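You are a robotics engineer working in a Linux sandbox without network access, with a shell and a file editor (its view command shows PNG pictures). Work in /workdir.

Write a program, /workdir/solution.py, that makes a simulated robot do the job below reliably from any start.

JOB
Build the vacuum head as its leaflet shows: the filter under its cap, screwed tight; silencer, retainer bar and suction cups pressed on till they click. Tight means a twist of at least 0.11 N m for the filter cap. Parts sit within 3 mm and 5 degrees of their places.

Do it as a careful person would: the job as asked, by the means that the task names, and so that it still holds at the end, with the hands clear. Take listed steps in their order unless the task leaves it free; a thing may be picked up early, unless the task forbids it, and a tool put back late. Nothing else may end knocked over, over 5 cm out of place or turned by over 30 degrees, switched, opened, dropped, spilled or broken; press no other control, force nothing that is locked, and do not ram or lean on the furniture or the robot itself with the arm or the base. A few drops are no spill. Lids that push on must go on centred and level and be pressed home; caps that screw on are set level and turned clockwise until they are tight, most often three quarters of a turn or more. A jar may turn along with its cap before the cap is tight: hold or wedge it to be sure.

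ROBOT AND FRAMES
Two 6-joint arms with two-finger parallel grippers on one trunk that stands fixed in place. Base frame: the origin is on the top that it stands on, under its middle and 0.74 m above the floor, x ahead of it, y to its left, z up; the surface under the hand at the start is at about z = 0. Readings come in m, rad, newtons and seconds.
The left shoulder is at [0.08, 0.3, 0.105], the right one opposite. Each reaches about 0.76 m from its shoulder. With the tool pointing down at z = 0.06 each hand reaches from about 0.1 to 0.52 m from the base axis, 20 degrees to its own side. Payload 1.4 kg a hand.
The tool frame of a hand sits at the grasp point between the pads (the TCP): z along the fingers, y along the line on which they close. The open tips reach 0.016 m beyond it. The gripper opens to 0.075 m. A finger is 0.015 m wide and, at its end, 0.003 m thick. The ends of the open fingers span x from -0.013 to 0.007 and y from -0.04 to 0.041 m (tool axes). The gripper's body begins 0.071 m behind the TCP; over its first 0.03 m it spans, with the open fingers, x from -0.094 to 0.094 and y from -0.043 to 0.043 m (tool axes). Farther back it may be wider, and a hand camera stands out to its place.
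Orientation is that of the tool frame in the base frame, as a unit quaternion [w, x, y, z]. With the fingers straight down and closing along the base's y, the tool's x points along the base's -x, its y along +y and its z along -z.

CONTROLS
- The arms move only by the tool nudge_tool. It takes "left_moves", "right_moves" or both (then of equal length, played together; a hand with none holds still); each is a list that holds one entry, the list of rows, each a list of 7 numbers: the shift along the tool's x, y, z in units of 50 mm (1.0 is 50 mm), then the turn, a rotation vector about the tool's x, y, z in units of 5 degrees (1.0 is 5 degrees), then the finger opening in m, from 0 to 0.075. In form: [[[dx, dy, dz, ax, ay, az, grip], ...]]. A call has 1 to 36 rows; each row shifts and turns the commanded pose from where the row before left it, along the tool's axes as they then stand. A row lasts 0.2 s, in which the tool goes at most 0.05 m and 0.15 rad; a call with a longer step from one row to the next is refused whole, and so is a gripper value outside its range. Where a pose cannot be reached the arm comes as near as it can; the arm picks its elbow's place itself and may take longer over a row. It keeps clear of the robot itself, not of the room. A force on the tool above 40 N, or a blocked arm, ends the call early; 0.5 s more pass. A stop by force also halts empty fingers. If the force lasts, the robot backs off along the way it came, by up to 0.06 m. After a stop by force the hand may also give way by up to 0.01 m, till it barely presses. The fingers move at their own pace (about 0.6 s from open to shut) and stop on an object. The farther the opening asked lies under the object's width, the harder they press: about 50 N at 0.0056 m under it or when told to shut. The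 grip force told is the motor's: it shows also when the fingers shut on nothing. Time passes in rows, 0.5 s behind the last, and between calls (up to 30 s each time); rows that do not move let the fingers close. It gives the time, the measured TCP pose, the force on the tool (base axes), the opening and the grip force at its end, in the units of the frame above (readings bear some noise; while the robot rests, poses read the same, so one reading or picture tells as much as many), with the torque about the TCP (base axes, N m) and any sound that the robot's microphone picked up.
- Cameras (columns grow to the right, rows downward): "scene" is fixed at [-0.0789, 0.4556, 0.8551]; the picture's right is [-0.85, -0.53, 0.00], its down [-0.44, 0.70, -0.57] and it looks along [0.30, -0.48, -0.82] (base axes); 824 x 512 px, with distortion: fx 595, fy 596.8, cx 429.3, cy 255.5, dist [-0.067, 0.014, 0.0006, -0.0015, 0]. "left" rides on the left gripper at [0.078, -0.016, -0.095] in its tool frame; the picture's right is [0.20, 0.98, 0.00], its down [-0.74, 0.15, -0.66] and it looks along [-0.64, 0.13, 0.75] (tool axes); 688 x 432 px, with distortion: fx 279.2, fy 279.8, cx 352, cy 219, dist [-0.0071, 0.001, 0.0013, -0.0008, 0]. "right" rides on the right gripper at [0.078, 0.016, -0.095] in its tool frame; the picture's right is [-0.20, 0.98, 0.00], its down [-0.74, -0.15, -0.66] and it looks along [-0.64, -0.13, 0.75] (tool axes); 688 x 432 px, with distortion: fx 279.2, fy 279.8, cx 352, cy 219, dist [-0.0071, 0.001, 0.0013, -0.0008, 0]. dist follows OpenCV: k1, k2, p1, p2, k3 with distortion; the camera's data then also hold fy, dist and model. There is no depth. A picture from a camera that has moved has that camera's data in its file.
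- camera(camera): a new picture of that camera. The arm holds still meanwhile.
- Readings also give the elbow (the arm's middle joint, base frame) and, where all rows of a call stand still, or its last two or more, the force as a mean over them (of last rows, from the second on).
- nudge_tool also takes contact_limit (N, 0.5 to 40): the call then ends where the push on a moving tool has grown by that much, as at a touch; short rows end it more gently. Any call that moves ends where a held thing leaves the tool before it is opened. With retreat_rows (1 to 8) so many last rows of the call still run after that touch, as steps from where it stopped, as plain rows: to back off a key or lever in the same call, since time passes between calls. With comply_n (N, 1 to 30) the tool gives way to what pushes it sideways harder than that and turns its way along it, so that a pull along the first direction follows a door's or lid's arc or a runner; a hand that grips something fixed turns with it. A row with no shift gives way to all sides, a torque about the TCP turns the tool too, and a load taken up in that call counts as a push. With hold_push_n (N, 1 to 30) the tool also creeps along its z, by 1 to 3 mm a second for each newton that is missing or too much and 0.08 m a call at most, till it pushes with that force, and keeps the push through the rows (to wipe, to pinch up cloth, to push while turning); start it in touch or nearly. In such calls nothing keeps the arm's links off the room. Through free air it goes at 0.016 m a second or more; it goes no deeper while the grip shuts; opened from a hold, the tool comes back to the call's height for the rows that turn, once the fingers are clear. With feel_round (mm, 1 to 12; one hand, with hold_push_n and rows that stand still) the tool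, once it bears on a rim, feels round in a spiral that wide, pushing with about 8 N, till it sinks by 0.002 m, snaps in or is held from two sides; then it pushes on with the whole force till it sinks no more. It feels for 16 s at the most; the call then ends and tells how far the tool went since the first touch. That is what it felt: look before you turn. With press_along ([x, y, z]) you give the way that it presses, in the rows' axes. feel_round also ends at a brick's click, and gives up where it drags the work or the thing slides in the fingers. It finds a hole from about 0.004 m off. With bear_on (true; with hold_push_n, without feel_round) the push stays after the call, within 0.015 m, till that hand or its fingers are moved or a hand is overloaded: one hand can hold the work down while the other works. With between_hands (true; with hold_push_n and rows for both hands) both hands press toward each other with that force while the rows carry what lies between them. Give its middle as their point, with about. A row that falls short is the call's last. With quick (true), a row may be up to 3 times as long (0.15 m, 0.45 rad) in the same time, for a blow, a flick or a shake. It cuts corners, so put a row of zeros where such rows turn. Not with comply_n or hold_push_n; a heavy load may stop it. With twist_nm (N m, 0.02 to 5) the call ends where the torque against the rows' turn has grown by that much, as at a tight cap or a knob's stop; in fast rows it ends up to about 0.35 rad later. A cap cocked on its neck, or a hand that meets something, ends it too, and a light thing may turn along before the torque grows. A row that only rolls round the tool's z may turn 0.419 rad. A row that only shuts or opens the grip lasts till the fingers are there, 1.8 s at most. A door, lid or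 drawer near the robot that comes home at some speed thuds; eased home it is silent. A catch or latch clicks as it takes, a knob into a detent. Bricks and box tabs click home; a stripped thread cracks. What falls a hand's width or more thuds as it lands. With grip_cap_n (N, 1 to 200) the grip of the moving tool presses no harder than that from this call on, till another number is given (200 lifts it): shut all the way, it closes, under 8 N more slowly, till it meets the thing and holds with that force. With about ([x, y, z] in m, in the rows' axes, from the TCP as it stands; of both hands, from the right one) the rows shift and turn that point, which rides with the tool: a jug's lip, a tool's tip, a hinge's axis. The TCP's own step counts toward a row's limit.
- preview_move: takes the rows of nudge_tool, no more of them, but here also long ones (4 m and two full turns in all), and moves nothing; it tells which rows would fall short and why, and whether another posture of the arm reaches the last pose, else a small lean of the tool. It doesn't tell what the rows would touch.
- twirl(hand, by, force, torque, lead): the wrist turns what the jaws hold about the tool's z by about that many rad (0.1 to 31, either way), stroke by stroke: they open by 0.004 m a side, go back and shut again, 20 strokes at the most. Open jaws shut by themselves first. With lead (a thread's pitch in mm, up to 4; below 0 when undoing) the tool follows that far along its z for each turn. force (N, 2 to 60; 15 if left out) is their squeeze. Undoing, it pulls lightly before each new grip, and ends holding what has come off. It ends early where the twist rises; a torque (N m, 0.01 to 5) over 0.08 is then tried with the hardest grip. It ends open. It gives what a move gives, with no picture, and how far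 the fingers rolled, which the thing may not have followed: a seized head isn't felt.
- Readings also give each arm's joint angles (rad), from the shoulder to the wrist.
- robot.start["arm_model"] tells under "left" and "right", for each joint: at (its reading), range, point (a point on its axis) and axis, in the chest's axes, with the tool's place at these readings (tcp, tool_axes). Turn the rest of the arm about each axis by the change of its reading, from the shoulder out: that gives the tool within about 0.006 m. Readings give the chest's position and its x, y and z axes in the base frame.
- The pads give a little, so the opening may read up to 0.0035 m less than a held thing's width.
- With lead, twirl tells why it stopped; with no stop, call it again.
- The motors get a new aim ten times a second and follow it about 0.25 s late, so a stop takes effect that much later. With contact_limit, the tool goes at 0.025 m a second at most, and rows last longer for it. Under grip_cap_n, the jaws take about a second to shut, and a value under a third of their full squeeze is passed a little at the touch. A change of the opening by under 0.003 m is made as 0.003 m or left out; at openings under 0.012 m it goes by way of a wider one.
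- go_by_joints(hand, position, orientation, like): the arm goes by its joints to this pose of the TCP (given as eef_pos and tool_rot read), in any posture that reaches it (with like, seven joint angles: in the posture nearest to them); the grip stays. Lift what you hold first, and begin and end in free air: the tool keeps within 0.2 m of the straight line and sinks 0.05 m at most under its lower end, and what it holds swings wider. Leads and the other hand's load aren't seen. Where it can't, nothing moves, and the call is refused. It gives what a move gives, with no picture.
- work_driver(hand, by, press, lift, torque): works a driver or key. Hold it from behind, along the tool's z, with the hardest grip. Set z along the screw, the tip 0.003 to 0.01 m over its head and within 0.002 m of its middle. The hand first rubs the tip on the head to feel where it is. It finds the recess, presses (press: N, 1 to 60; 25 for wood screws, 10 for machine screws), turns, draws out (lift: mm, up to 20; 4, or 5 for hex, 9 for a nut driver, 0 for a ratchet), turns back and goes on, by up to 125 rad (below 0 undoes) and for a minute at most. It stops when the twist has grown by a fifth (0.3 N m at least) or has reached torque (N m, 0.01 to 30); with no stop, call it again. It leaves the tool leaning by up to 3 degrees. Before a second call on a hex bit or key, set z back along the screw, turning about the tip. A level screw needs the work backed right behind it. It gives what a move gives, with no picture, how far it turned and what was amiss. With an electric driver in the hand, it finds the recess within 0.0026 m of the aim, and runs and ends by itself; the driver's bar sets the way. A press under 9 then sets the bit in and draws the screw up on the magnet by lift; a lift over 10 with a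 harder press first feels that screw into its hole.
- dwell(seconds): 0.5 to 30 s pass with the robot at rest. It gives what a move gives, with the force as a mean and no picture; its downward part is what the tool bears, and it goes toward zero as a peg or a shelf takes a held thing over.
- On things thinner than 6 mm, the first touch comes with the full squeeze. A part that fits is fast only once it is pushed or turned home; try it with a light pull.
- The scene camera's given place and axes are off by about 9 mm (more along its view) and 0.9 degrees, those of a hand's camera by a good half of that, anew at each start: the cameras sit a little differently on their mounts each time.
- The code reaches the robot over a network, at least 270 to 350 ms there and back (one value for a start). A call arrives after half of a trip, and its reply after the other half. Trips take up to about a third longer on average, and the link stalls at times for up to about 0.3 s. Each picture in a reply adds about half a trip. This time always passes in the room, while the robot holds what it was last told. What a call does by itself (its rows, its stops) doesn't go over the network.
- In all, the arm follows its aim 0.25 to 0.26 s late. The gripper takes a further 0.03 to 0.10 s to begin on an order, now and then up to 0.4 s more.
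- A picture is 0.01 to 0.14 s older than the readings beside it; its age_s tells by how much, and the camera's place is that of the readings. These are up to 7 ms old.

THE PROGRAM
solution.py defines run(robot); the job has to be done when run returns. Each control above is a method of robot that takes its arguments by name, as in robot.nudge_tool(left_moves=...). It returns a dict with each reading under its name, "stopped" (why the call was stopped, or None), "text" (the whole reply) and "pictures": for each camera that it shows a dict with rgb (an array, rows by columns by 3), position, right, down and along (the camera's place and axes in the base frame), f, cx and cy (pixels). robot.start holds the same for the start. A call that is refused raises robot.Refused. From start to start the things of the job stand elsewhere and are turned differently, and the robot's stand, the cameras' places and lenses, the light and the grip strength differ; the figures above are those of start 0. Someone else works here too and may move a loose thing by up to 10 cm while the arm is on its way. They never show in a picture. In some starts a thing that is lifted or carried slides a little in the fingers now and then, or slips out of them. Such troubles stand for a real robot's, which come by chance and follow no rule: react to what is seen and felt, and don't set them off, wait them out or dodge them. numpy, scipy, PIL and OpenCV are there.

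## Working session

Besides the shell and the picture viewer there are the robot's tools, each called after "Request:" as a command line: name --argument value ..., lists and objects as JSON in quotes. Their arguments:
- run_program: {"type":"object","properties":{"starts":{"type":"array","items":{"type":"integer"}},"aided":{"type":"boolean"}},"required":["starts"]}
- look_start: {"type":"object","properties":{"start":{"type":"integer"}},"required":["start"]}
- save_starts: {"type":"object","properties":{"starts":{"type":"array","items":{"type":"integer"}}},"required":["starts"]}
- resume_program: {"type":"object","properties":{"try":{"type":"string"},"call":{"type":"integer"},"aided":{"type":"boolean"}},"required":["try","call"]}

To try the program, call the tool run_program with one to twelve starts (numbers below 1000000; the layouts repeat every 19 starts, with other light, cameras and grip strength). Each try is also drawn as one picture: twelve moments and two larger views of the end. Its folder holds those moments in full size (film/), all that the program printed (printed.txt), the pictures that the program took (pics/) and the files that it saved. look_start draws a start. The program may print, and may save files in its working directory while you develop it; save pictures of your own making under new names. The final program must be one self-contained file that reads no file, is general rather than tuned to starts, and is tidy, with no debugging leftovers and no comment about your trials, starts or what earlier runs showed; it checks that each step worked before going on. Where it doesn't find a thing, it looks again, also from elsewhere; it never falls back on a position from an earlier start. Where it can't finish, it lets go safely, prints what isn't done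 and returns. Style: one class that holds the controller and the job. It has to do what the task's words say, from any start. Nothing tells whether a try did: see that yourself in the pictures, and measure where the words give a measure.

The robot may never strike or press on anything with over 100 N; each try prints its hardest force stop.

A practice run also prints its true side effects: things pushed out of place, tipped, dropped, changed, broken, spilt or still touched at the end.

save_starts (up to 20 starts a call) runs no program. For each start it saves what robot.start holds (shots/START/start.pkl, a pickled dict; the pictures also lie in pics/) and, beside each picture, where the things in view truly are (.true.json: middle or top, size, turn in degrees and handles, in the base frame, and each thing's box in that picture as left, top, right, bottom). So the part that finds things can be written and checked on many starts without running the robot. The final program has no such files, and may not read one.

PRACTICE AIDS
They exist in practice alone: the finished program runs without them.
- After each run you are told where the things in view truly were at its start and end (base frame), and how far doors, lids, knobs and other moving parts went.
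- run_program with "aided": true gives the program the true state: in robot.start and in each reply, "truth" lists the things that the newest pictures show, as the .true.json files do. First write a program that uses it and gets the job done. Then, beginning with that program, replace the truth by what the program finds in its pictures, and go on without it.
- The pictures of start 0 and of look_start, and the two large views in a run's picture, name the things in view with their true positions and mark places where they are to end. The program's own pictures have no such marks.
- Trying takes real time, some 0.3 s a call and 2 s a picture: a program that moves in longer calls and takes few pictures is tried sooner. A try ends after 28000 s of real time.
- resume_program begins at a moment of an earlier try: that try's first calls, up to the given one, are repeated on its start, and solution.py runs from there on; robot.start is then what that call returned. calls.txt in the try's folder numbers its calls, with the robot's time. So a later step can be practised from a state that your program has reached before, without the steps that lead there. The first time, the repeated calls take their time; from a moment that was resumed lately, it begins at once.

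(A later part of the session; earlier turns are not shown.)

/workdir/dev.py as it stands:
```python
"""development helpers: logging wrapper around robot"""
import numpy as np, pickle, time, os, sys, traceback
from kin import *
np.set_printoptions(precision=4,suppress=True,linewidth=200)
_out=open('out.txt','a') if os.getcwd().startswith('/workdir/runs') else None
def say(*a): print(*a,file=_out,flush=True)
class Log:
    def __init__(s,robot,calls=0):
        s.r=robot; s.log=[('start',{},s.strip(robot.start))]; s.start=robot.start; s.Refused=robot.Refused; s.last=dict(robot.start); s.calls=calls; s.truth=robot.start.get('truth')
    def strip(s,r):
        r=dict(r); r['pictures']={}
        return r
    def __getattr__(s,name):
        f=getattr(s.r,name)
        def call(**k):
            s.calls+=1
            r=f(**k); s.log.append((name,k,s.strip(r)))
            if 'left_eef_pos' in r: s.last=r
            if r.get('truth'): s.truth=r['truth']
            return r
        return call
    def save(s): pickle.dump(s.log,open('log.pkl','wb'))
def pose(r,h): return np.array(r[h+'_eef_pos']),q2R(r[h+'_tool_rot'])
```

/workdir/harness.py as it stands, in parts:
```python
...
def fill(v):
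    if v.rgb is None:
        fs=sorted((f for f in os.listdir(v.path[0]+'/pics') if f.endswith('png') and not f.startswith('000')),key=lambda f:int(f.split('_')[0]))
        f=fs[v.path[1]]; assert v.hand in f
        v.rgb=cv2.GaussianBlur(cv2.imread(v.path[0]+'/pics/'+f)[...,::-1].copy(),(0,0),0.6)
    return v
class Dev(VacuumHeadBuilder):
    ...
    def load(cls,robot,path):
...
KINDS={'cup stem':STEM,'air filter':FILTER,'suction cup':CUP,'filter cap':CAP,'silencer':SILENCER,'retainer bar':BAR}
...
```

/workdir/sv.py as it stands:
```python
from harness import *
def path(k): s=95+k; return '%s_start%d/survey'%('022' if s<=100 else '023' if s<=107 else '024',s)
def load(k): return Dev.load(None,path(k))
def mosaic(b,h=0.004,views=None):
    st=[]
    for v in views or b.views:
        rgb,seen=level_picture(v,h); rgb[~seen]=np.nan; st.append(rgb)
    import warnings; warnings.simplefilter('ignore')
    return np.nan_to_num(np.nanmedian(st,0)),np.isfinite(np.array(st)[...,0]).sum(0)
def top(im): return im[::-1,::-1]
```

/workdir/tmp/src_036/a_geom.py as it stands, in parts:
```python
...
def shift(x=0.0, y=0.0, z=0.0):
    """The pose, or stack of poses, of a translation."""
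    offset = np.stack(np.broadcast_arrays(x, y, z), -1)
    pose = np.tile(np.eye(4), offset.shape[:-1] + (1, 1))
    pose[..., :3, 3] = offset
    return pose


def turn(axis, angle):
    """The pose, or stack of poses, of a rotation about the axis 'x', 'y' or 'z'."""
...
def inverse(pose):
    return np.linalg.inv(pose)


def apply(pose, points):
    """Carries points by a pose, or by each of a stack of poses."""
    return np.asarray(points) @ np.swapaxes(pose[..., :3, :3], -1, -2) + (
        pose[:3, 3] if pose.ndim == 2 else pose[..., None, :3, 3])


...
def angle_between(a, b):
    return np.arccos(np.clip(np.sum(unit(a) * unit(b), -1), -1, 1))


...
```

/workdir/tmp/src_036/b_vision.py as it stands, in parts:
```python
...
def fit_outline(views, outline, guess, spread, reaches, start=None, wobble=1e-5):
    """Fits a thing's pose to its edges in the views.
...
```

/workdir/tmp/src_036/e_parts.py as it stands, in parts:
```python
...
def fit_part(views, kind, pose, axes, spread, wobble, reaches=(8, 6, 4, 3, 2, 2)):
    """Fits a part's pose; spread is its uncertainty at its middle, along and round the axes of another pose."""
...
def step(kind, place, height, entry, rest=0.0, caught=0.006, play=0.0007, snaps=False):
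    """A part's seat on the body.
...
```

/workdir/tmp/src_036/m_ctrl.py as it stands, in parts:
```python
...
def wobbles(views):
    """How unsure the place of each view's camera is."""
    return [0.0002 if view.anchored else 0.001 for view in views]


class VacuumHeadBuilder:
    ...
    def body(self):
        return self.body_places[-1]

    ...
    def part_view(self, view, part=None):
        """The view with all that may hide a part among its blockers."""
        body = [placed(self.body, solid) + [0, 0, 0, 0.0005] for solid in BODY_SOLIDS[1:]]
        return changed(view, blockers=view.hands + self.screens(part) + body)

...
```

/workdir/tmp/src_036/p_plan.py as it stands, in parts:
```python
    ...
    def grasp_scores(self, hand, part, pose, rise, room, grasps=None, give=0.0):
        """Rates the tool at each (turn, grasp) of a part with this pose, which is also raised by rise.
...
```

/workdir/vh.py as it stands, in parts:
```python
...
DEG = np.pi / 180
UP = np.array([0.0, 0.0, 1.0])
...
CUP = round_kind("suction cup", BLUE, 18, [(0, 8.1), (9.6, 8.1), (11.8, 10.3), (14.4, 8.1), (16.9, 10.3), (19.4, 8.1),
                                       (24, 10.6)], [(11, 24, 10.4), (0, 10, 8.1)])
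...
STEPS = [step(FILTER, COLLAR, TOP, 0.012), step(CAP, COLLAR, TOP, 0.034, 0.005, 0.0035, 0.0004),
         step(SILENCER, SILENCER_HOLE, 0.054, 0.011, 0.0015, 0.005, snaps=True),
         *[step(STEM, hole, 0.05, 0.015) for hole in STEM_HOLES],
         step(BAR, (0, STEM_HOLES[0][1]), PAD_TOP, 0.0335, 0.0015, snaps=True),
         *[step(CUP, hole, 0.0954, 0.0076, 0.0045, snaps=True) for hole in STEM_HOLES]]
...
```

```bash
cd /workdir && cat harness.py; cat t64.py; sed -n 1,203p src/a_geom.py | grep -n "^def \|^class \|^[A-Z_]* =" ; grep -n "def righted" -A8 src/*.py; ls runs | tail -30
```

```text
"""dev subclass with dump / load and truth access"""
import sys; sys.path.insert(0,'/workdir')
from dev import *
from vh import *
import vh
COUNT=[0]
def fill(v):
    if v.rgb is None:
        fs=sorted((f for f in os.listdir(v.path[0]+'/pics') if f.endswith('png') and not f.startswith('000')),key=lambda f:int(f.split('_')[0]))
        f=fs[v.path[1]]; assert v.hand in f
        v.rgb=cv2.GaussianBlur(cv2.imread(v.path[0]+'/pics/'+f)[...,::-1].copy(),(0,0),0.6)
    return v
class Dev(VacuumHeadBuilder):
    def photograph(s,hand):
        v=super().photograph(hand); v.truth=getattr(s.robot,'truth',None); v.call=s.robot.calls
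        s.shots=getattr(s,'shots',[]); s.shots.append(v); v.path=(os.getcwd(),COUNT[0]); COUNT[0]+=1
        for o in s.shots[:-6]:
            if o.rgb is not None and not any(o is w for w in s.views): o.rgb=None
        return v
    def dump(s,name):
        d={k:v for k,v in vars(s).items() if k!='robot'}; d['calls']=s.robot.calls
        d['reading']={k:v for k,v in s.reading.items() if k!='pictures'}
        light=lambda v:changed(v,rgb=None) if hasattr(v,'path') else v
        d['views']=[light(v) for v in s.views]; d['shots']=[light(v) for v in getattr(s,'shots',[])]
        f=open(name+'.pkl','wb'); _P(f).dump(d); f.close()
    @classmethod
    def load(cls,robot,path):
        d=_U(open('/workdir/runs/'+path+'.pkl','rb')).load()
        if robot is None: robot=Record(start=d['reading'],calls=0)
        b=cls(robot); robot.calls=d.pop('calls'); vars(b).update(d)
        for v in b.views+getattr(b,'shots',[]):
            if isinstance(getattr(v,'path',0),str): v.path=(os.path.dirname(os.path.dirname(v.path)),[w.call for w in b.shots].index(v.call))
        for v in b.views: fill(v)
        if hasattr(robot,'r'): b.shots=[]
        return b
    def things(s):
        out={}
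        for v in s.views:
            for t in v.truth or []: out[(t['name'],tuple(np.round(t['centre'],3)))]=t
        return list(out.values())
    def frame(s,things=None):
        """true world -> my world"""
        t=[t for t in things or s.things() if t['name']=='vacuum head body'][0]
        return s.body@inverse(shift(*t['centre'][:2])@turn('z',t['yaw']*DEG))
    def from_truth(s):
        F=s.frame(); s.parts=[]; s.boards=[]; s.cloth=[]
        for t in s.things():
            T=F@shift(*t['centre'])@turn('z',t.get('yaw',0)*DEG); n=t['name']
            if n in KINDS:
                k=KINDS[n]; P=T@turn('x',t['tilt']*DEG)@shift(z=-k.length/2)
                if k.round:
                    vs=[v for v in s.views if inside(v,project(v,T[:3,3]),12) and not hidden(T[None,:3,3],v.pose[:3,3],v.blockers)[0] and np.linalg.norm(v.pose[:3,3]-T[:3,3])<0.33]
                    st=[P] if t['tilt'] in(0,180) else [T@turn('z',a*DEG)@turn('x',t['tilt']*DEG)@shift(z=-k.length/2) for a in range(0,360,15)]
                    P=max((fit_outline(vs[:6],k.outline,p,[.004]*3+[.1,.1,.001],(8,6,4,3,2,2)) for p in st),key=lambda f:f.quality).pose
                    P=axis_pose(P[:3,3],P[:3,2])
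                s.parts.append(Record(kind=k,pose=P,hand=None,mounted=False))
            elif 'board' in n: s.boards.append(Record(kind=STEM_BOARD if 'stem' in n else CUP_BOARD,pose=level(T,0)))
            elif 'shirt' in n: s.cloth.append(placed(shift(*T[:2,3]),hull(corners([-.13,.13],[-.095,.095],[0,.025]))))
KINDS={'cup stem':STEM,'air filter':FILTER,'suction cup':CUP,'filter cap':CAP,'silencer':SILENCER,'retainer bar':BAR}
import copyreg
class _P(pickle.Pickler):
    def persistent_id(s,o):
        if isinstance(o,Record):
            for n in ('STEM','FILTER','CUP','CAP','SILENCER','BAR','STEM_BOARD','CUP_BOARD'):
                if o is getattr(vh,n): return n
            for k,st in enumerate(vh.STEPS):
                if o is st: return 'STEPS%d'%k
class _U(pickle.Unpickler):
    def persistent_load(s,n): return vh.STEPS[int(n[5:])] if n.startswith('STEPS') else getattr(vh,n)
def crop(v,point,half=0.04,size=300):
    c=project(v,np.array(point)); r=int(half*v.focal[0]/np.linalg.norm(v.pose[:3,3]-point))
    im=cv2.getRectSubPix(v.rgb,(2*r,2*r),(float(c[0]),float(c[1])))
    return cv2.resize(im,(size,size),interpolation=cv2.INTER_CUBIC)[::-1,::-1].copy()
def sheet(ims,cols,path,gain=1.0):
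    ims=list(ims); ims+=[np.zeros_like(ims[0])]*(-len(ims)%cols)
    im=np.vstack([np.hstack(ims[i:i+cols]) for i in range(0,len(ims),cols)])
    cv2.imwrite(path,np.clip(im[...,::-1]*gain,0,255).astype(np.uint8))
def overlay(v,outline,pose,im=None,reach=2):
    im=v.rgb.copy() if im is None else im
    pts,px,ac,sl,lk=visible_outline(v,outline,pose)
    if len(px):
        off,cl=find_edges(v,px,ac,lk,reach)
        for p,o,c in zip(px,off,cl): cv2.circle(im,tuple(np.rint(p).astype(int)),1,(0,255,0) if c>0 and abs(o)<1.2 else (255,0,0),-1)
    return im
"""t64.py RUN lo hi: mounted cups' tilt over calls"""
from harness import *
run=sys.argv[1]; L=pickle.load(open('runs/%s/log.pkl'%run,'rb')); last=None
for c in range(int(sys.argv[2]),min(int(sys.argv[3]),len(L))):
    n,k,r=L[c]; tr=r.get('truth') or []
    b=[t for t in tr if t['name']=='vacuum head body']
    if not b: continue
    B=inverse(shift(*b[0]['centre'][:2])@turn('z',b[0]['yaw']*DEG))
    cups=sorted((tuple((apply(B,t['centre'])*1000).round().astype(int).tolist()),t['tilt']) for t in tr if t['name']=='suction cup' and 0.1<t['centre'][2]<0.125)
    key=[(round(p[0]/28-0.5),p[2],t) for p,t in cups]
    if key!=last:
        h='left' if 'left_moves' in k else 'right'
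        print(c+1,n[:5],h if n=='nudge_tool' else '',r.get(h+'_gripper_width','') if n=='nudge_tool' else '',r.get(h+'_ft_force','') if n=='nudge_tool' else '',cups,[l for l in r['text'].splitlines() if 'heard' in l])
    last=key
17:MM = 0.001
18:DEG = np.pi / 180
19:UP = np.array([0.0, 0.0, 1.0])
20:SIDE = {"left": 1, "right": -1}
21:OTHER = {"left": "right", "right": "left"}
24:def require(condition, setback):
30:def changed(record, **changes):
37:def unit(vector):
41:def shift(x=0.0, y=0.0, z=0.0):
49:def turn(axis, angle):
59:def to_pose(step):
67:def to_step(pose):
72:def inverse(pose):
76:def apply(pose, points):
82:def axis_pose(point, axis):
91:def level(pose, height):
96:def righted(pose, axis):
102:def between(start, end, count):
108:def angle_between(a, b):
112:def hull(points):
117:def corners(xs, ys, zs):
121:def prism(radius, low, high, x=0.0, y=0.0):
128:def placed(pose, solid):
132:def distance_to(solid, points):
137:def hidden(points, eye, solids):
151:SHOULDER = (0.06, 0.3, 0.105)
153:WRIST_TO_TCP = shift(0.044, 0.0, 0.1662)
154:JOINT_LOW = np.array([-2.0, -1.53, 0.04, -1.53, -1.53, -2.05])
155:JOINT_HIGH = np.array([2.0, 2.05, 3.05, 1.53, 1.53, 2.05])
156:JOINT_STIFFNESS = np.array([300.0, 300.0, 300.0, 10.0, 10.0, 10.0])  # N m for each rad
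159:def arm_frames(hand, joints):
170:def arm_joints(hand, tool):
188:def true_tool(hand, joints, errors):
201:ARM_ERROR_SPREAD = np.r_[[0.03] * 6, 1e-6, 0.002, 0.003, 0.01, 0.02, 1e-6,
src/a_geom.py:96:def righted(pose, axis):
src/a_geom.py-97-    """The pose, turned about its origin by as little as brings its z onto the axis."""
src/a_geom.py-98-    swing = unit(np.cross(pose[:3, 2], axis)) * angle_between(pose[:3, 2], axis)
src/a_geom.py-99-    return to_pose([*pose[:3, 3], *swing]) @ shift(*-pose[:3, 3]) @ pose
src/a_geom.py-100-
src/a_geom.py-101-
src/a_geom.py-102-def between(start, end, count):
src/a_geom.py-103-    """So many evenly spaced poses on the straight way from start to end, the end among them."""
src/a_geom.py-104-    shares = np.arange(1, count + 1)[:, None] / count
034_start192
034_start196
034_start198
034_start199
034_start200
034_start201
034_start202
034_start203
034_start206
034_start207
035_start209
035_start210
035_start212
035_start213
035_start214
035_start216
035_start220
035_start223
035_start224
035_start227
036_start230
036_start234
036_start236
036_start237
036_start238
036_start239
036_start240
036_start241
036_start244
036_start246
```

```bash
cd /workdir && export OMP_NUM_THREADS=1 OPENBLAS_NUM_THREADS=1 && cat > t66.py <<'E'
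"""tilt of seated cups from the last views"""
from harness import *
import glob
for d in sorted(sum((glob.glob('runs/%s*'%r) for r in sys.argv[1:]),[])):
    b=Dev.load(None,d[5:]+'/end'); cups=[p for p in b.parts if p.mounted and p.kind is CUP]
    L=pickle.load(open(d+'/log.pkl','rb')); T=[r['truth'] for n,k,r in L if r.get('truth')][-1]
    bt=[t for t in T if t['name']=='vacuum head body'][0]; B=inverse(shift(*bt['centre'][:2])@turn('z',bt['yaw']*DEG))
    sh=b.shots[-8:]; groups=[]
    for v in sh:
        if groups and v.call==groups[-1][-1].call+1 and v.hand!=groups[-1][-1].hand: groups[-1].append(v)
        else: groups.append([v])
    for p in cups:
        seat=b.body@p.step.seat
        tt=[t for t in T if t['name']=='suction cup' and np.linalg.norm(apply(B,t['centre'])[:2]-p.step.seat[:2,3])<0.008]
        out=[]
        for g in groups[-4:]:
            views=[fill(v) for v in g]; seen=[b.part_view(v,p) for v in views]
            f=max((fit_outline(seen,CUP.outline,seat@shift(z=rise),[0.0005,0.0005,0.003,0.1,0.1,0.01],(5,4,3,2,2),wobble=wobbles(views)) for rise in (0,0.005)),key=lambda f:f.quality)
            out.append('%d%s %.1f q%.2f/%d z%.1f'%(len(g),''.join('TF'[not v.anchored] for v in g),np.degrees(angle_between(f.pose[:3,2],UP)),f.quality,f.count,(f.pose[2,3]-seat[2,3])*1000))
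        print(d[5:],'true',tt[0]['tilt'] if tt else '-','|',' | '.join(out))
E
python3 t66.py 036
```

```text
036_start230 true 3 | 8TTTTTTTT 3.2 q0.95/436 z-0.2
036_start230 true 2 | 8TTTTTTTT 1.8 q0.98/420 z-0.2
036_start230 true 0 | 8TTTTTTTT 1.2 q1.00/138 z-0.1
036_start230 true 0 | 8TTTTTTTT 0.7 q0.99/304 z-0.6
036_start234 true 0 | 8TTTTTTTT 0.7 q0.86/164 z-0.5
036_start234 true 0 | 8TTTTTTTT 0.7 q1.00/68 z1.6
036_start234 true 1 | 8TTTTTTTT 0.8 q0.83/237 z-0.1
036_start234 true 0 | 8TTTTTTTT 0.5 q0.88/359 z-0.3
036_start236 true 0 | 8TTTTTTTT 1.2 q0.97/120 z-0.6
036_start236 true 0 | 8TTTTTTTT 2.5 q0.95/201 z-0.9
036_start236 true 0 | 8TTTTTTTT 2.5 q1.00/153 z3.0
036_start236 true 0 | 8TTTTTTTT 0.6 q0.92/384 z-0.6
036_start237 true 0 | 8TTTTTTTT 2.5 q0.76/264 z-0.5
036_start237 true 0 | 8TTTTTTTT 0.9 q0.79/436 z-1.0
036_start237 true 2 | 8TTTTTTTT 2.1 q0.76/416 z-0.5
036_start237 true 0 | 8TTTTTTTT 1.5 q0.81/287 z-0.5
036_start238 true 0 | 8TTTTTTTT 2.1 q0.70/216 z0.1
036_start238 true 0 | 8TTTTTTTT 0.3 q0.71/340 z0.0
036_start238 true 1 | 8TTTTTTTT 2.0 q0.90/392 z-0.0
036_start238 true 0 | 8TTTTTTTT 1.0 q0.81/373 z-0.1
036_start239 true 0 | 8TTTTTTTT 0.7 q0.92/452 z-0.7
036_start239 true 0 | 8TTTTTTTT 1.9 q0.93/324 z-0.5
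036_start239 true 1 | 8TTTTTTTT 0.6 q0.97/420 z-0.5
036_start239 true 0 | 8TTTTTTTT 0.1 q0.96/440 z-0.7
036_start240 true 1 | 8TTTTTTTT 1.0 q0.94/372 z-0.4
036_start240 true 0 | 8TTTTTTTT 0.3 q0.85/444 z-0.5
036_start240 true 0 | 8TTTTTTTT 0.6 q0.92/452 z-0.6
036_start240 true 1 | 8TTTTTTTT 0.9 q0.91/316 z-0.4
036_start241 true 0 | 8TTTTTTTT 0.5 q0.85/224 z-0.3
036_start241 true 0 | 8TTTTTTTT 0.5 q0.75/428 z-0.2
036_start241 true 0 | 8TTTTTTTT 0.2 q0.65/336 z0.2
036_start241 true 0 | 8TTTTTTTT 1.0 q0.78/328 z0.2
036_start244 true 1 | 8TTTTTTTT 2.1 q0.77/233 z-0.6
036_start244 true 0 | 8TTTTTTTT 2.3 q0.84/472 z-0.9
036_start244 true 0 | 8TTTTTTTT 1.1 q0.94/213 z-0.5
036_start244 true 0 | 8TTTTTTTT 2.0 q0.86/316 z-0.8
036_start246 true 0 | 8TTTTTTTT 1.3 q0.95/320 z0.1
036_start246 true 1 | 8TTTTTTTT 0.8 q0.96/408 z-0.2
036_start246 true 9 | 8TTTTTTTT 8.9 q0.87/524 z0.5
036_start246 true 0 | 8TTTTTTTT 0.4 q0.96/476 z-0.3
```

```bash
cd /workdir && export OMP_NUM_THREADS=1 OPENBLAS_NUM_THREADS=1 && ls tmp/map*.pkl | wc -l && cat > t67.py <<'E'
"""how many seating grasps survive a higher rise"""
from sv import *
for k in range(19):
    b=Dev.load(None,'../tmp/map%d'%k); out=[]
    for i,st in enumerate(STEPS):
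        part=[p for p in b.parts if p.kind is st.kind and not p.mounted][0]
        if st.kind is CUP:
            s=''
            for rise in (0.0196,0.032,0.04):
                sc=[b.grasp_scores(h,part,b.body@st.seat,rise,RELEASE_ROOM)[1].max(0) for h in SIDE]
                s+=' %d/%d %.1f'%(*[np.isfinite(x).sum() for x in sc],max(x.max() for x in sc))
            out.append(s)
        part.hand=None; part.mounted=True; part.pose=st.seat
    print(k,' |'.join(out),flush=True)
E
time python3 t67.py
```

```text
19
0  65/72 5.7 65/72 5.7 65/72 5.7 | 43/55 5.7 43/55 5.7 43/55 5.7 | 37/58 5.7 37/58 5.7 37/58 5.7 | 34/45 5.7 34/45 5.7 34/45 5.7
1  58/70 5.7 58/70 5.7 58/66 5.7 | 66/27 5.7 66/27 5.7 66/26 5.7 | 72/29 5.7 72/29 5.7 72/29 5.7 | 82/20 5.7 82/20 5.7 82/20 5.7
2  80/47 5.7 80/47 5.7 80/46 5.7 | 65/53 5.7 65/53 5.7 65/53 5.7 | 68/57 5.7 68/57 5.7 68/56 5.7 | 75/68 5.7 75/68 5.7 75/65 5.7
3  85/57 5.7 85/57 5.7 85/56 5.7 | 71/33 5.7 71/31 5.7 71/31 5.7 | 77/42 5.7 77/41 5.7 77/40 5.7 | 80/62 5.7 80/61 5.7 80/60 5.7
4  66/70 5.7 66/70 5.7 66/70 5.7 | 49/42 5.7 49/42 5.7 49/40 5.7 | 50/43 5.7 50/43 5.7 50/41 5.7 | 67/57 5.7 67/57 5.7 67/56 5.7
5  85/57 5.8 85/57 5.8 85/57 5.8 | 68/40 5.8 68/40 5.8 68/40 5.8 | 52/46 5.8 52/43 5.8 52/41 5.8 | 43/77 5.7 43/77 5.7 43/77 5.7
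6  55/54 5.7 55/54 5.7 55/54 5.7 | 22/48 5.7 22/48 5.7 22/48 5.7 | 31/52 5.7 31/52 5.7 31/52 5.7 | 31/64 5.7 31/64 5.7 31/64 5.7
7  78/50 5.7 78/50 5.7 78/50 5.7 | 31/54 5.7 31/54 5.7 31/54 5.7 | 42/71 5.7 42/71 5.7 42/71 5.7 | 29/81 5.7 29/81 5.7 28/81 5.7
8  79/77 5.7 79/77 5.7 79/77 5.7 | 45/65 5.7 45/65 5.7 45/65 5.7 | 44/68 5.7 44/68 5.7 44/68 5.7 | 38/78 5.7 38/78 5.7 35/78 5.7
9  79/36 5.6 79/36 5.6 78/36 5.6 | 60/47 5.7 60/47 5.7 60/47 5.6 | 61/60 5.7 61/60 5.7 61/59 5.7 | 76/69 5.7 76/69 5.7 76/66 5.7
10  65/61 5.7 65/61 5.7 65/61 5.7 | 30/60 5.7 30/60 5.7 30/60 5.7 | 35/63 5.7 35/63 5.7 35/63 5.7 | 29/59 5.7 29/59 5.7 29/59 5.7
11  75/77 5.7 75/77 5.7 75/77 5.7 | 63/46 5.7 63/46 5.7 63/46 5.7 | 59/36 5.7 59/35 5.7 59/34 5.7 | 44/27 5.7 44/27 5.7 44/27 5.6
12  68/80 5.7 68/80 5.7 68/80 5.7 | 49/73 5.7 49/73 5.7 48/73 5.7 | 47/77 5.7 47/77 5.7 46/77 5.7 | 47/62 5.7 47/62 5.7 47/62 5.7
13  48/83 5.7 48/83 5.7 48/83 5.7 | 53/37 5.7 53/37 5.7 53/37 5.7 | 59/37 5.7 59/37 5.7 59/37 5.7 | 83/26 5.7 83/26 5.7 83/26 5.7
14  64/85 5.7 64/85 5.7 64/85 5.7 | 47/45 5.7 47/45 5.7 47/45 5.7 | 46/44 5.7 46/44 5.7 44/44 5.7 | 35/35 5.7 34/35 5.7 31/35 5.7
15  58/78 5.8 58/78 5.8 58/78 5.8 | 71/31 5.8 71/30 5.8 71/27 5.8 | 71/24 5.8 71/24 5.8 71/24 5.8 | 74/18 5.7 74/18 5.7 74/18 5.7
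16  78/44 5.7 78/44 5.7 78/43 5.7 | 61/40 5.7 61/39 5.7 61/39 5.7 | 64/55 5.7 64/55 5.7 64/52 5.7 | 74/61 5.7 74/61 5.7 74/61 5.7
17  80/46 5.7 80/43 5.7 80/42 5.7 | 67/48 5.7 67/48 5.7 67/48 5.7 | 65/50 5.7 65/50 5.7 65/50 5.7 | 55/51 5.7 55/51 5.7 55/51 5.7
18  83/58 5.8 83/58 5.8 83/58 5.8 | 32/18 5.3 32/18 5.3 32/17 5.3 | 25/8 5.1 25/8 5.1 25/8 5.1 | 13/5 5.1 13/5 5.1 13/5 5.1
real	1m29.165s
user	1m28.976s
sys	0m0.076s
```

```bash
cd /workdir && grep -n "def row_size" -A8 src/*.py; cat ed.py; grep -n "self.follow(" src/*.py; cat src/n_survey.py src/o_map.py
```

```text
src/c_hand.py:93:def row_size(start, end, stride):
src/c_hand.py-94-    """The step between two poses, as a share of what one row may cover."""
src/c_hand.py-95-    step = to_step(inverse(start) @ end)
src/c_hand.py-96-    return max(np.linalg.norm(step[:3]) / stride, np.linalg.norm(step[3:]) / min(0.135, 6 * stride))
src/c_hand.py-97-
src/c_hand.py-98-
src/c_hand.py-99-BASES = [hull(np.vstack(points) + [0.06, 0.3 * side, 0]) for side in (1, -1)
src/c_hand.py-100-         for points in (corners([-0.042, 0.042], [-0.105, 0.105], [-0.01, 0.022]), prism(0.055, 0, 0.15))]
src/c_hand.py-101-BASES.append(hull(prism(0.06, -0.01, 0.3)))
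"""helper for edits"""
def sub(path,old,new,count=1):
    s=open('/workdir/'+path).read(); assert s.count(old)>=1,(path,old[:60]); assert count!=1 or s.count(old)==1,('many',path,old[:60])
    open('/workdir/'+path,'w').write(s.replace(old,new))
def span(path,start,end,new):
    s=open('/workdir/'+path).read(); i=s.index(start); j=s.index(end,i+1) if end else len(s)
    open('/workdir/'+path,'w').write(s[:i]+new+s[j:])
src/m_ctrl.py:252:        return self.follow(hand, between(self.tool(hand), goal, 4), stride, **options)
src/m_ctrl.py:258:        if way is None or self.follow(hand, way, ending=self.swing_in(hand, goal)):
src/q_align.py:104:            self.follow(hand, [shift(z=0.005) @ tool], 0.01, rest=0, ending=self.swing_in(hand, shift(z=0.005) @ tool)
src/s_job.py:110:            resisted = not resisted and self.follow(hand, stroke, 0.016, twist_nm=0.17)
src/s_job.py:114:            self.follow(hand, stroke[reached::-1], 0.022)
    def look_from(self, hand, poses):
        """Takes a picture from the first of the poses to which there is a way, and keeps it; None if there is none."""
        if not any(self.travel(hand, pose) for pose in poses):
            return None
        self.views.append(self.photograph(hand))
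        return self.views[-1]

    def park(self, hand):
        pose = hand_pose((0.22, 0.42 * SIDE[hand], 0.17), 0.4 * SIDE[hand], 10 * DEG)
        return row_size(self.tool(hand), pose, 0.02) < 1 or self.travel(hand, pose)

    def sight_body(self, view):
        """Uses a view for the calibration if the body shows well in it."""
        return self.note_sighting(view, self.track_body(view))

    def find_body(self, views):
        """Finds the body in the views, near its last place or else anywhere, and calibrates with them."""
        for find, enough in ((self.track_body, 70), (self.search_body, 150))[not self.body_places:]:
            fit = max(map(find, views), key=lambda fit: (fit.quality > 0.65) * fit.quality * min(fit.count, 300))
            if fit.quality > 0.65 and fit.count > enough:
                break
        else:
            require(False, "the body is nowhere to be seen")
        self.body_places.append(level(fit.pose, 0.0))
        for _ in range(3):
            views = [view for view in views if not self.sight_body(view)]
            if self.sightings:
                self.calibrate()

    def circle_body(self, hand):
        """Looks at the body with many postures of the arm, which shows the errors of its joints."""
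        centre = self.body[:3, 3] + TOP * UP
        bearing = np.arctan2(centre[1] - SHOULDER[1] * SIDE[hand], centre[0] - SHOULDER[0])
        for pitch, swing, roll, distance in CIRCLING:
            aim = hand_pose(centre, bearing + swing * DEG, pitch * DEG) @ turn("z", roll * DEG)
            poses = np.array([aim @ shift(x, y, -distance - back) for back in (0, 0.02, -0.02)
                              for x, y in ((0.03, 0), (0.06, 0), (0.03, 0.04), (0.03, -0.04), (0.0, 0))])
            gaps = self.clearance(hand, poses, FULL_OPENING, self.obstacles(), other=self.other_balls(hand))
            poses = poses[(self.slack(hand, poses) > 0.03) & (gaps > 0.025) & (poses[:, 2, 3] > 0.11)]
            view = self.look_from(hand, poses[:1])
            if view is not None and self.sight_body(view):
                self.calibrate()

    def survey(self, wide=False):
        """Looks over the bench with both hands, calibrates them and finds what is on it."""
        first, spots = not self.body_places, np.array(SURVEY + SURVEY_BEHIND * wide)
        spots += [0.015, 0.015, 0.005, 12, 4] * self.random.uniform(-1, 1, spots.shape) * bool(self.views)
        self.views = []
        for hand, side in SIDE.items():
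            if self.views or not first:
                self.park(OTHER[hand])
            if not self.held[hand]:
                self.set_grip(hand, FULL_OPENING)
            views = [self.look_from(hand, [hand_pose((x, y * side, z - sink), heading * side * DEG, pitch * DEG)
                                           for sink in (0, 0.015, 0.03)]) for x, y, z, heading, pitch in spots]
            require(any(views), "the way is blocked")
            if first:
                self.fit_mount(hand, [view for view in views if view])
        for view in self.views:
            self.locate(view)
        self.find_body(self.views)
        for hand in ("right", "left")[:2 * first]:
            self.park(OTHER[hand])
            self.circle_body(hand)
        self.map_bench(self.views)
        self.outdated = False

    def map_bench(self, views):
        """Finds the leaflets, the shirts, the boards and all loose parts in the views."""
        self.parts = [part for part in self.parts if part.hand or part.mounted]
        self.boards, self.cloth = [], []
        views = [shades for hand in SIDE
                 for shades in with_shades([self.part_view(view) for view in views if view.hand == hand])]
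        votes = vote(views)
        self.leaflets = find_leaflets(votes)
        self.cloth = find_cloth(votes, self.leaflets)
        solids = [self.leaflets, *self.cloth, *[placed(self.body, solid) for solid in BODY_SOLIDS]]
        self.boards = find_boards(votes, views, solids)
        solids += [placed(board.pose, solid) for board in self.boards for solid in (*board.kind.solids, LABEL)]
        for offset in SEARCH_SHIFTS:
            shirts = [] if offset[2] else [solid - [0, 0, 0, 0.003] for solid in self.cloth]
            if len(self.parts) < len(STEPS):
                self.seek_parts(views, solids + BASES, [self.leaflets, *shirts], shift(*offset))

    def seek_parts(self, views, solids, masks, frame):
        """Adds the missing parts that rest on a frame's floor outside the solids and show beside the masks."""
        back = inverse(frame)

        def in_frame(screens):
            screens = [placed(back, solid) for solid in screens]
            return [changed(view, pose=back @ view.pose,
                            blockers=[placed(back, solid) for solid in view.blockers] + screens) for view in views]

        votes = vote(in_frame(masks + self.part_solids()))
        for kind in (BAR, CAP, CUP, STEM, SILENCER, FILTER):
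            missing = sum(step.kind is kind for step in STEPS) - sum(part.kind is kind for part in self.parts)
            if missing:
                share = carved(votes[kind.name], [placed(back, solid) for solid in solids + self.part_solids()], 0.001)
                poses = find_parts(kind, share, in_frame(self.screens()), missing,
                                   lambda pose: self.doubt(kind, frame @ pose))
                self.parts += [Record(kind=kind, pose=frame @ pose, hand=None, mounted=False, fast=False, step=None)
                               for pose in poses]

    def doubt(self, kind, pose):
        """What speaks against a part lying so: it would sink in or float, may be a shirt's fold, or was not there."""
        balls, bench = move_balls(pose, kind.balls), self.obstacles()
        floors = [bench.solids[0], *[placed(board.pose, SLAB) for board in self.boards]]
        support = min(solid_gap(balls, bench.solids), ball_gap(balls, bench.balls))
        folds = sum(kind is STEM and solid_gap(balls, [shirt]) < -0.006 for shirt in self.cloth)
        misses = sum(np.linalg.norm(middle_of(kind, pose) - blank) < 0.015 for blank in self.blanks)
        return (solid_gap(balls, floors) < -0.006 or support > 0.01) + 0.3 * folds + 0.2 * misses

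    def loose_parts(self, kind):
        """The parts of a kind that lie about; looks over the bench anew, and then farther afield, if need be."""
        def known():
            return [part for part in self.parts if part.kind is kind and not part.mounted and not part.hand]

        if self.outdated:
            self.survey()
        if not known():
            self.survey(wide=True)
        require(known(), "it is nowhere to be seen")
        return known()

    def forget(self, part):
        self.parts = [other for other in self.parts if other is not part]
        self.outdated = True
```

```bash
cd /workdir && export OMP_NUM_THREADS=1 OPENBLAS_NUM_THREADS=1 && cat > t68.py <<'E'
"""seat fits with a pivot at the foot, on the last views of each step"""
from harness import *
import glob
for d in sorted(sum((glob.glob('runs/%s*'%r) for r in sys.argv[1:]),[])):
    out=[]
    for k in range(10):
        try: b=Dev.load(None,d[5:]+'/s%d'%(k+1))
        except FileNotFoundError: continue
        step=STEPS[k]; p=[p for p in b.parts if p.step is step][0]
        g=b.shots[-2:]; g=g if g[0].call+1==g[1].call and g[0].hand!=g[1].hand else g[1:]
        T=g[-1].truth; bt=[t for t in T if t['name']=='vacuum head body']; tilt='-'
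        if bt:
            bt=bt[0]; B=inverse(shift(*bt['centre'][:2])@turn('z',bt['yaw']*DEG))
            tt=[t for t in T if KINDS.get(t['name']) is p.kind and np.linalg.norm(apply(B,t['centre'])[:2]-step.seat[:2,3])<0.008]
            if tt: tilt=min(tt[0]['tilt'],180-tt[0]['tilt'])
        views=[fill(v) for v in g]; seat=b.body@step.seat; seen=[b.part_view(v,p) for v in views]
        old=max((fit_part(seen,p.kind,shift(z=r)@seat,seat,[0.0007,0.0007,0.003,0.02,0.02,0.01],wobbles(views),(5,4,3,2,2)) for r in np.arange(0,step.entry,0.005)),key=lambda f:f.quality)
        s=0.1 if p.kind is CUP else 0.02
        f=max((fit_outline(seen,p.kind.outline,seat,[0.0006,0.0006,0.003,s,s,0.01],(5,4,3,2,2),shift(z=r)@seat,wobbles(views)) for r in np.arange(0,step.entry,0.005)),key=lambda f:f.quality)
        out.append('%s%d t%s/%.1f q%.2f>%.2f z%.1f>%.1f'%(p.kind.name[-3:],len(g),tilt,np.degrees(angle_between(f.pose[:3,2],UP)),old.quality,f.quality,(old.pose[2,3]-seat[2,3])*1000,(f.pose[2,3]-seat[2,3])*1000))
    print(d[5:],' | '.join(out),flush=True)
E
(python3 t68.py 036 > tmp/a.txt & python3 t68.py 035 > tmp/b.txt; wait); cat tmp/a.txt; cut -d'|' -f8- tmp/b.txt
```

```text
036_start230 ter2 t0/1.0 q0.89>0.91 z-1.2>-1.1 | cap2 t0/1.1 q0.83>0.83 z0.5>0.5 | cer2 t0/0.1 q0.89>0.92 z0.2>0.2 | tem2 t0/0.6 q0.89>0.90 z-0.7>-0.7 | tem2 t0/0.4 q0.95>0.95 z-0.2>-0.2 | tem2 t0/0.3 q0.86>0.85 z-1.2>-1.0 | tem2 t0/0.8 q0.77>0.73 z-0.2>-0.3 | bar2 t0/0.3 q0.88>0.89 z0.2>0.1 | cup2 t1/1.2 q0.98>0.97 z-0.3>-0.2 | cup2 t1/1.5 q0.90>0.89 z-0.3>-0.3
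036_start234 ter2 t0/0.4 q0.88>0.88 z0.2>0.2 | cap2 t0/0.1 q0.86>0.87 z0.8>0.7 | cer2 t0/0.4 q0.82>0.78 z-2.5>0.7 | tem2 t0/0.6 q0.88>0.86 z-0.1>-0.2 | tem2 t0/0.3 q0.91>0.88 z-0.4>-0.6 | tem2 t0/0.3 q0.88>0.91 z-0.7>-0.7 | tem2 t0/0.1 q0.91>0.90 z-0.8>-0.8 | bar2 t0/0.1 q0.94>0.92 z0.3>0.3 | cup2 t1/1.4 q0.95>0.97 z-0.4>-0.5 | cup2 t0/0.7 q0.99>0.99 z-0.5>-0.5
036_start236 ter2 t0/0.5 q0.85>0.86 z0.2>0.2 | cap2 t0/0.6 q0.89>0.92 z0.7>0.8 | cer2 t0/0.8 q0.76>0.76 z-0.2>-0.3 | tem2 t0/0.0 q0.91>0.89 z-0.4>-0.8 | tem2 t0/0.0 q0.90>0.93 z-0.7>-0.7 | tem2 t0/0.3 q0.93>0.94 z-0.5>-0.4 | tem2 t0/0.2 q0.85>0.87 z-0.6>-0.4 | bar2 t0/0.2 q0.96>0.96 z0.0>0.0 | cup2 t0/0.7 q0.97>0.97 z-0.4>-0.4 | cup2 t0/1.3 q0.93>0.92 z-0.6>-0.6
036_start237 ter2 t0/0.3 q0.86>0.85 z0.1>0.1 | cap2 t0/0.5 q0.93>0.95 z0.6>0.5 | cer2 t0/0.3 q0.92>0.92 z-0.0>0.0 | tem2 t0/0.4 q0.77>0.78 z-0.1>-0.2 | tem2 t0/0.3 q0.85>0.85 z0.2>0.0 | tem2 t0/0.0 q0.83>0.83 z-1.4>-1.4 | tem2 t0/0.4 q0.78>0.78 z-0.3>-0.5 | bar2 t0/0.8 q0.93>0.94 z0.2>0.2 | cup2 t0/0.2 q0.93>0.94 z-0.6>-0.6 | cup2 t0/0.8 q0.85>0.86 z-0.5>-0.4
036_start238 ter2 t0/0.5 q0.83>0.82 z0.1>0.1 | cap2 t0/0.8 q0.87>0.87 z0.1>0.1 | cer2 t0/0.5 q0.98>0.97 z0.2>0.1 | tem2 t0/0.1 q0.91>0.93 z-0.4>-0.5 | tem2 t0/0.3 q0.91>0.91 z-0.6>-0.6 | tem2 t0/0.2 q0.96>0.97 z-0.1>-0.9 | tem2 t0/0.7 q0.94>0.93 z-0.0>-0.1 | bar2 t0/0.2 q0.97>0.96 z0.7>0.6 | cup2 t1/1.7 q0.89>0.90 z-1.1>-1.2 | cup2 t0/0.4 q0.98>0.97 z-0.2>-0.1
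036_start239 ter2 t0/0.3 q0.84>0.84 z0.3>0.2 | cap2 t0/0.3 q0.80>0.80 z0.3>0.3 | cer2 t0/0.7 q0.88>0.90 z0.4>0.4 | tem2 t0/0.5 q0.84>0.84 z-0.5>-0.4 | tem2 t0/0.3 q0.90>0.88 z-0.3>-0.1 | tem2 t0/0.1 q0.91>0.91 z-0.8>-0.8 | tem2 t0/0.3 q0.92>0.95 z-0.3>-0.4 | bar2 t0/0.1 q0.91>0.91 z0.4>0.4 | cup2 t1/1.0 q0.94>0.94 z-0.1>-0.1 | cup2 t1/0.9 q0.98>0.97 z0.1>0.1
036_start240 ter2 t0/0.6 q0.90>0.91 z0.4>0.4 | cap2 t0/0.3 q0.85>0.87 z0.2>0.2 | cer2 t0/0.3 q0.83>0.83 z0.1>0.2 | tem2 t0/0.2 q0.88>0.87 z-0.1>-0.2 | tem2 t0/1.0 q0.90>0.88 z-0.1>-0.0 | tem2 t0/0.2 q0.86>0.85 z-1.1>-1.1 | tem2 t0/0.8 q0.81>0.86 z-1.4>0.1 | bar2 t0/0.1 q0.86>0.87 z0.1>0.1 | cup2 t1/1.0 q0.95>0.97 z-0.3>-0.3 | cup2 t0/0.7 q0.83>0.84 z-0.6>-0.6
036_start241 ter2 t0/0.2 q0.90>0.90 z0.1>0.1 | cap2 t0/0.1 q0.91>0.88 z0.4>0.3 | cer2 t0/0.5 q0.81>0.83 z1.4>1.3 | tem2 t0/0.1 q0.95>0.94 z-0.4>-0.5 | tem2 t0/0.8 q0.88>0.87 z0.2>0.3 | tem2 t0/0.7 q0.88>0.90 z0.0>0.1 | tem2 t0/0.1 q0.89>0.88 z0.2>0.1 | bar2 t0/0.2 q0.94>0.93 z0.1>0.1 | cup2 t1/0.6 q0.90>0.89 z-0.4>-0.4 | cup2 t0/0.4 q0.69>0.69 z-0.7>-0.7
036_start244 ter2 t0/0.0 q0.72>0.73 z-0.1>-0.1 | cap2 t0/0.3 q0.92>0.93 z0.2>0.2 | cer2 t0/0.1 q0.92>0.93 z0.4>0.3 | tem2 t0/0.2 q0.94>0.95 z-0.3>-0.3 | tem2 t0/0.4 q0.83>0.83 z-0.1>-0.1 | tem2 t0/0.8 q0.89>0.89 z-0.2>-0.2 | tem2 t0/0.3 q0.90>0.90 z-0.4>-0.5 | bar2 t0/0.5 q0.90>0.90 z0.7>0.7 | cup2 t0/0.7 q1.00>0.99 z-0.3>-0.3 | cup2 t1/1.0 q0.61>0.53 z-0.2>5.0
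036_start246 ter2 t0/0.2 q0.85>0.85 z0.1>0.1 | cap2 t0/0.6 q0.85>0.85 z1.0>1.0 | cer2 t0/0.7 q0.74>0.74 z0.5>0.5 | tem2 t0/0.3 q0.96>0.95 z-0.3>-0.4 | tem2 t0/0.7 q0.92>0.91 z-0.4>-0.5 | tem2 t0/0.8 q0.92>0.91 z-0.2>-0.3 | tem2 t0/1.3 q0.89>0.89 z-0.0>0.0 | bar2 t0/0.2 q0.89>0.89 z0.4>0.3 | cup2 t0/0.8 q0.89>0.88 z-0.3>-0.3 | cup2 t1/0.8 q0.91>0.90 z-0.3>-0.2
 bar2 t0/0.1 q0.91>0.91 z0.5>0.5 | cup2 t1/0.9 q0.98>0.97 z0.2>0.2 | cup2 t0/0.9 q0.99>0.98 z-0.3>-0.3
 bar2 t0/0.1 q0.99>1.00 z0.2>0.2 | cup2 t1/0.6 q0.91>0.91 z-0.1>-0.1 | cup2 t1/0.5 q0.85>0.86 z-0.3>-0.4
 bar2 t0/0.1 q0.90>0.92 z0.8>0.8 | cup2 t2/0.7 q0.95>0.96 z-0.1>-0.2 | cup2 t1/0.4 q0.79>0.81 z-0.9>-0.9
 bar2 t0/0.0 q0.99>0.99 z0.6>0.6 | cup2 t0/1.0 q0.84>0.86 z-0.5>-0.6 | cup2 t1/1.5 q0.87>0.89 z0.7>0.7
 bar2 t0/0.4 q0.98>0.98 z0.1>0.1 | cup2 t1/1.3 q0.87>0.87 z-0.2>-0.2 | cup2 t0/0.7 q0.67>0.69 z-0.6>-0.4
 bar2 t0/0.0 q0.99>0.99 z0.3>0.2 | cup2 t0/1.0 q0.95>0.94 z-0.3>-0.4 | cup2 t1/1.3 q0.83>0.85 z-0.0>-0.0
 bar2 t0/0.7 q0.80>0.80 z-0.1>-0.1 | cup2 t0/0.5 q0.97>0.97 z-0.2>-0.2
 bar2 t0/0.4 q0.72>0.72 z-0.1>-0.1 | cup2 t0/0.8 q0.93>0.93 z-0.4>-0.4 | cup2 t0/0.4 q0.92>0.92 z0.1>0.1
 bar2 t0/0.3 q0.86>0.89 z0.3>0.1 | cup2 t0/0.2 q0.96>0.97 z-0.5>-0.4 | cup2 t1/0.4 q0.85>0.80 z-0.6>-0.5
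 bar2 t0/0.1 q0.91>0.92 z0.5>0.5 | cup2 t0/0.9 q0.95>0.93 z-0.5>-0.5 | cup2 t0/1.4 q0.90>0.92 z-0.3>-0.3
```

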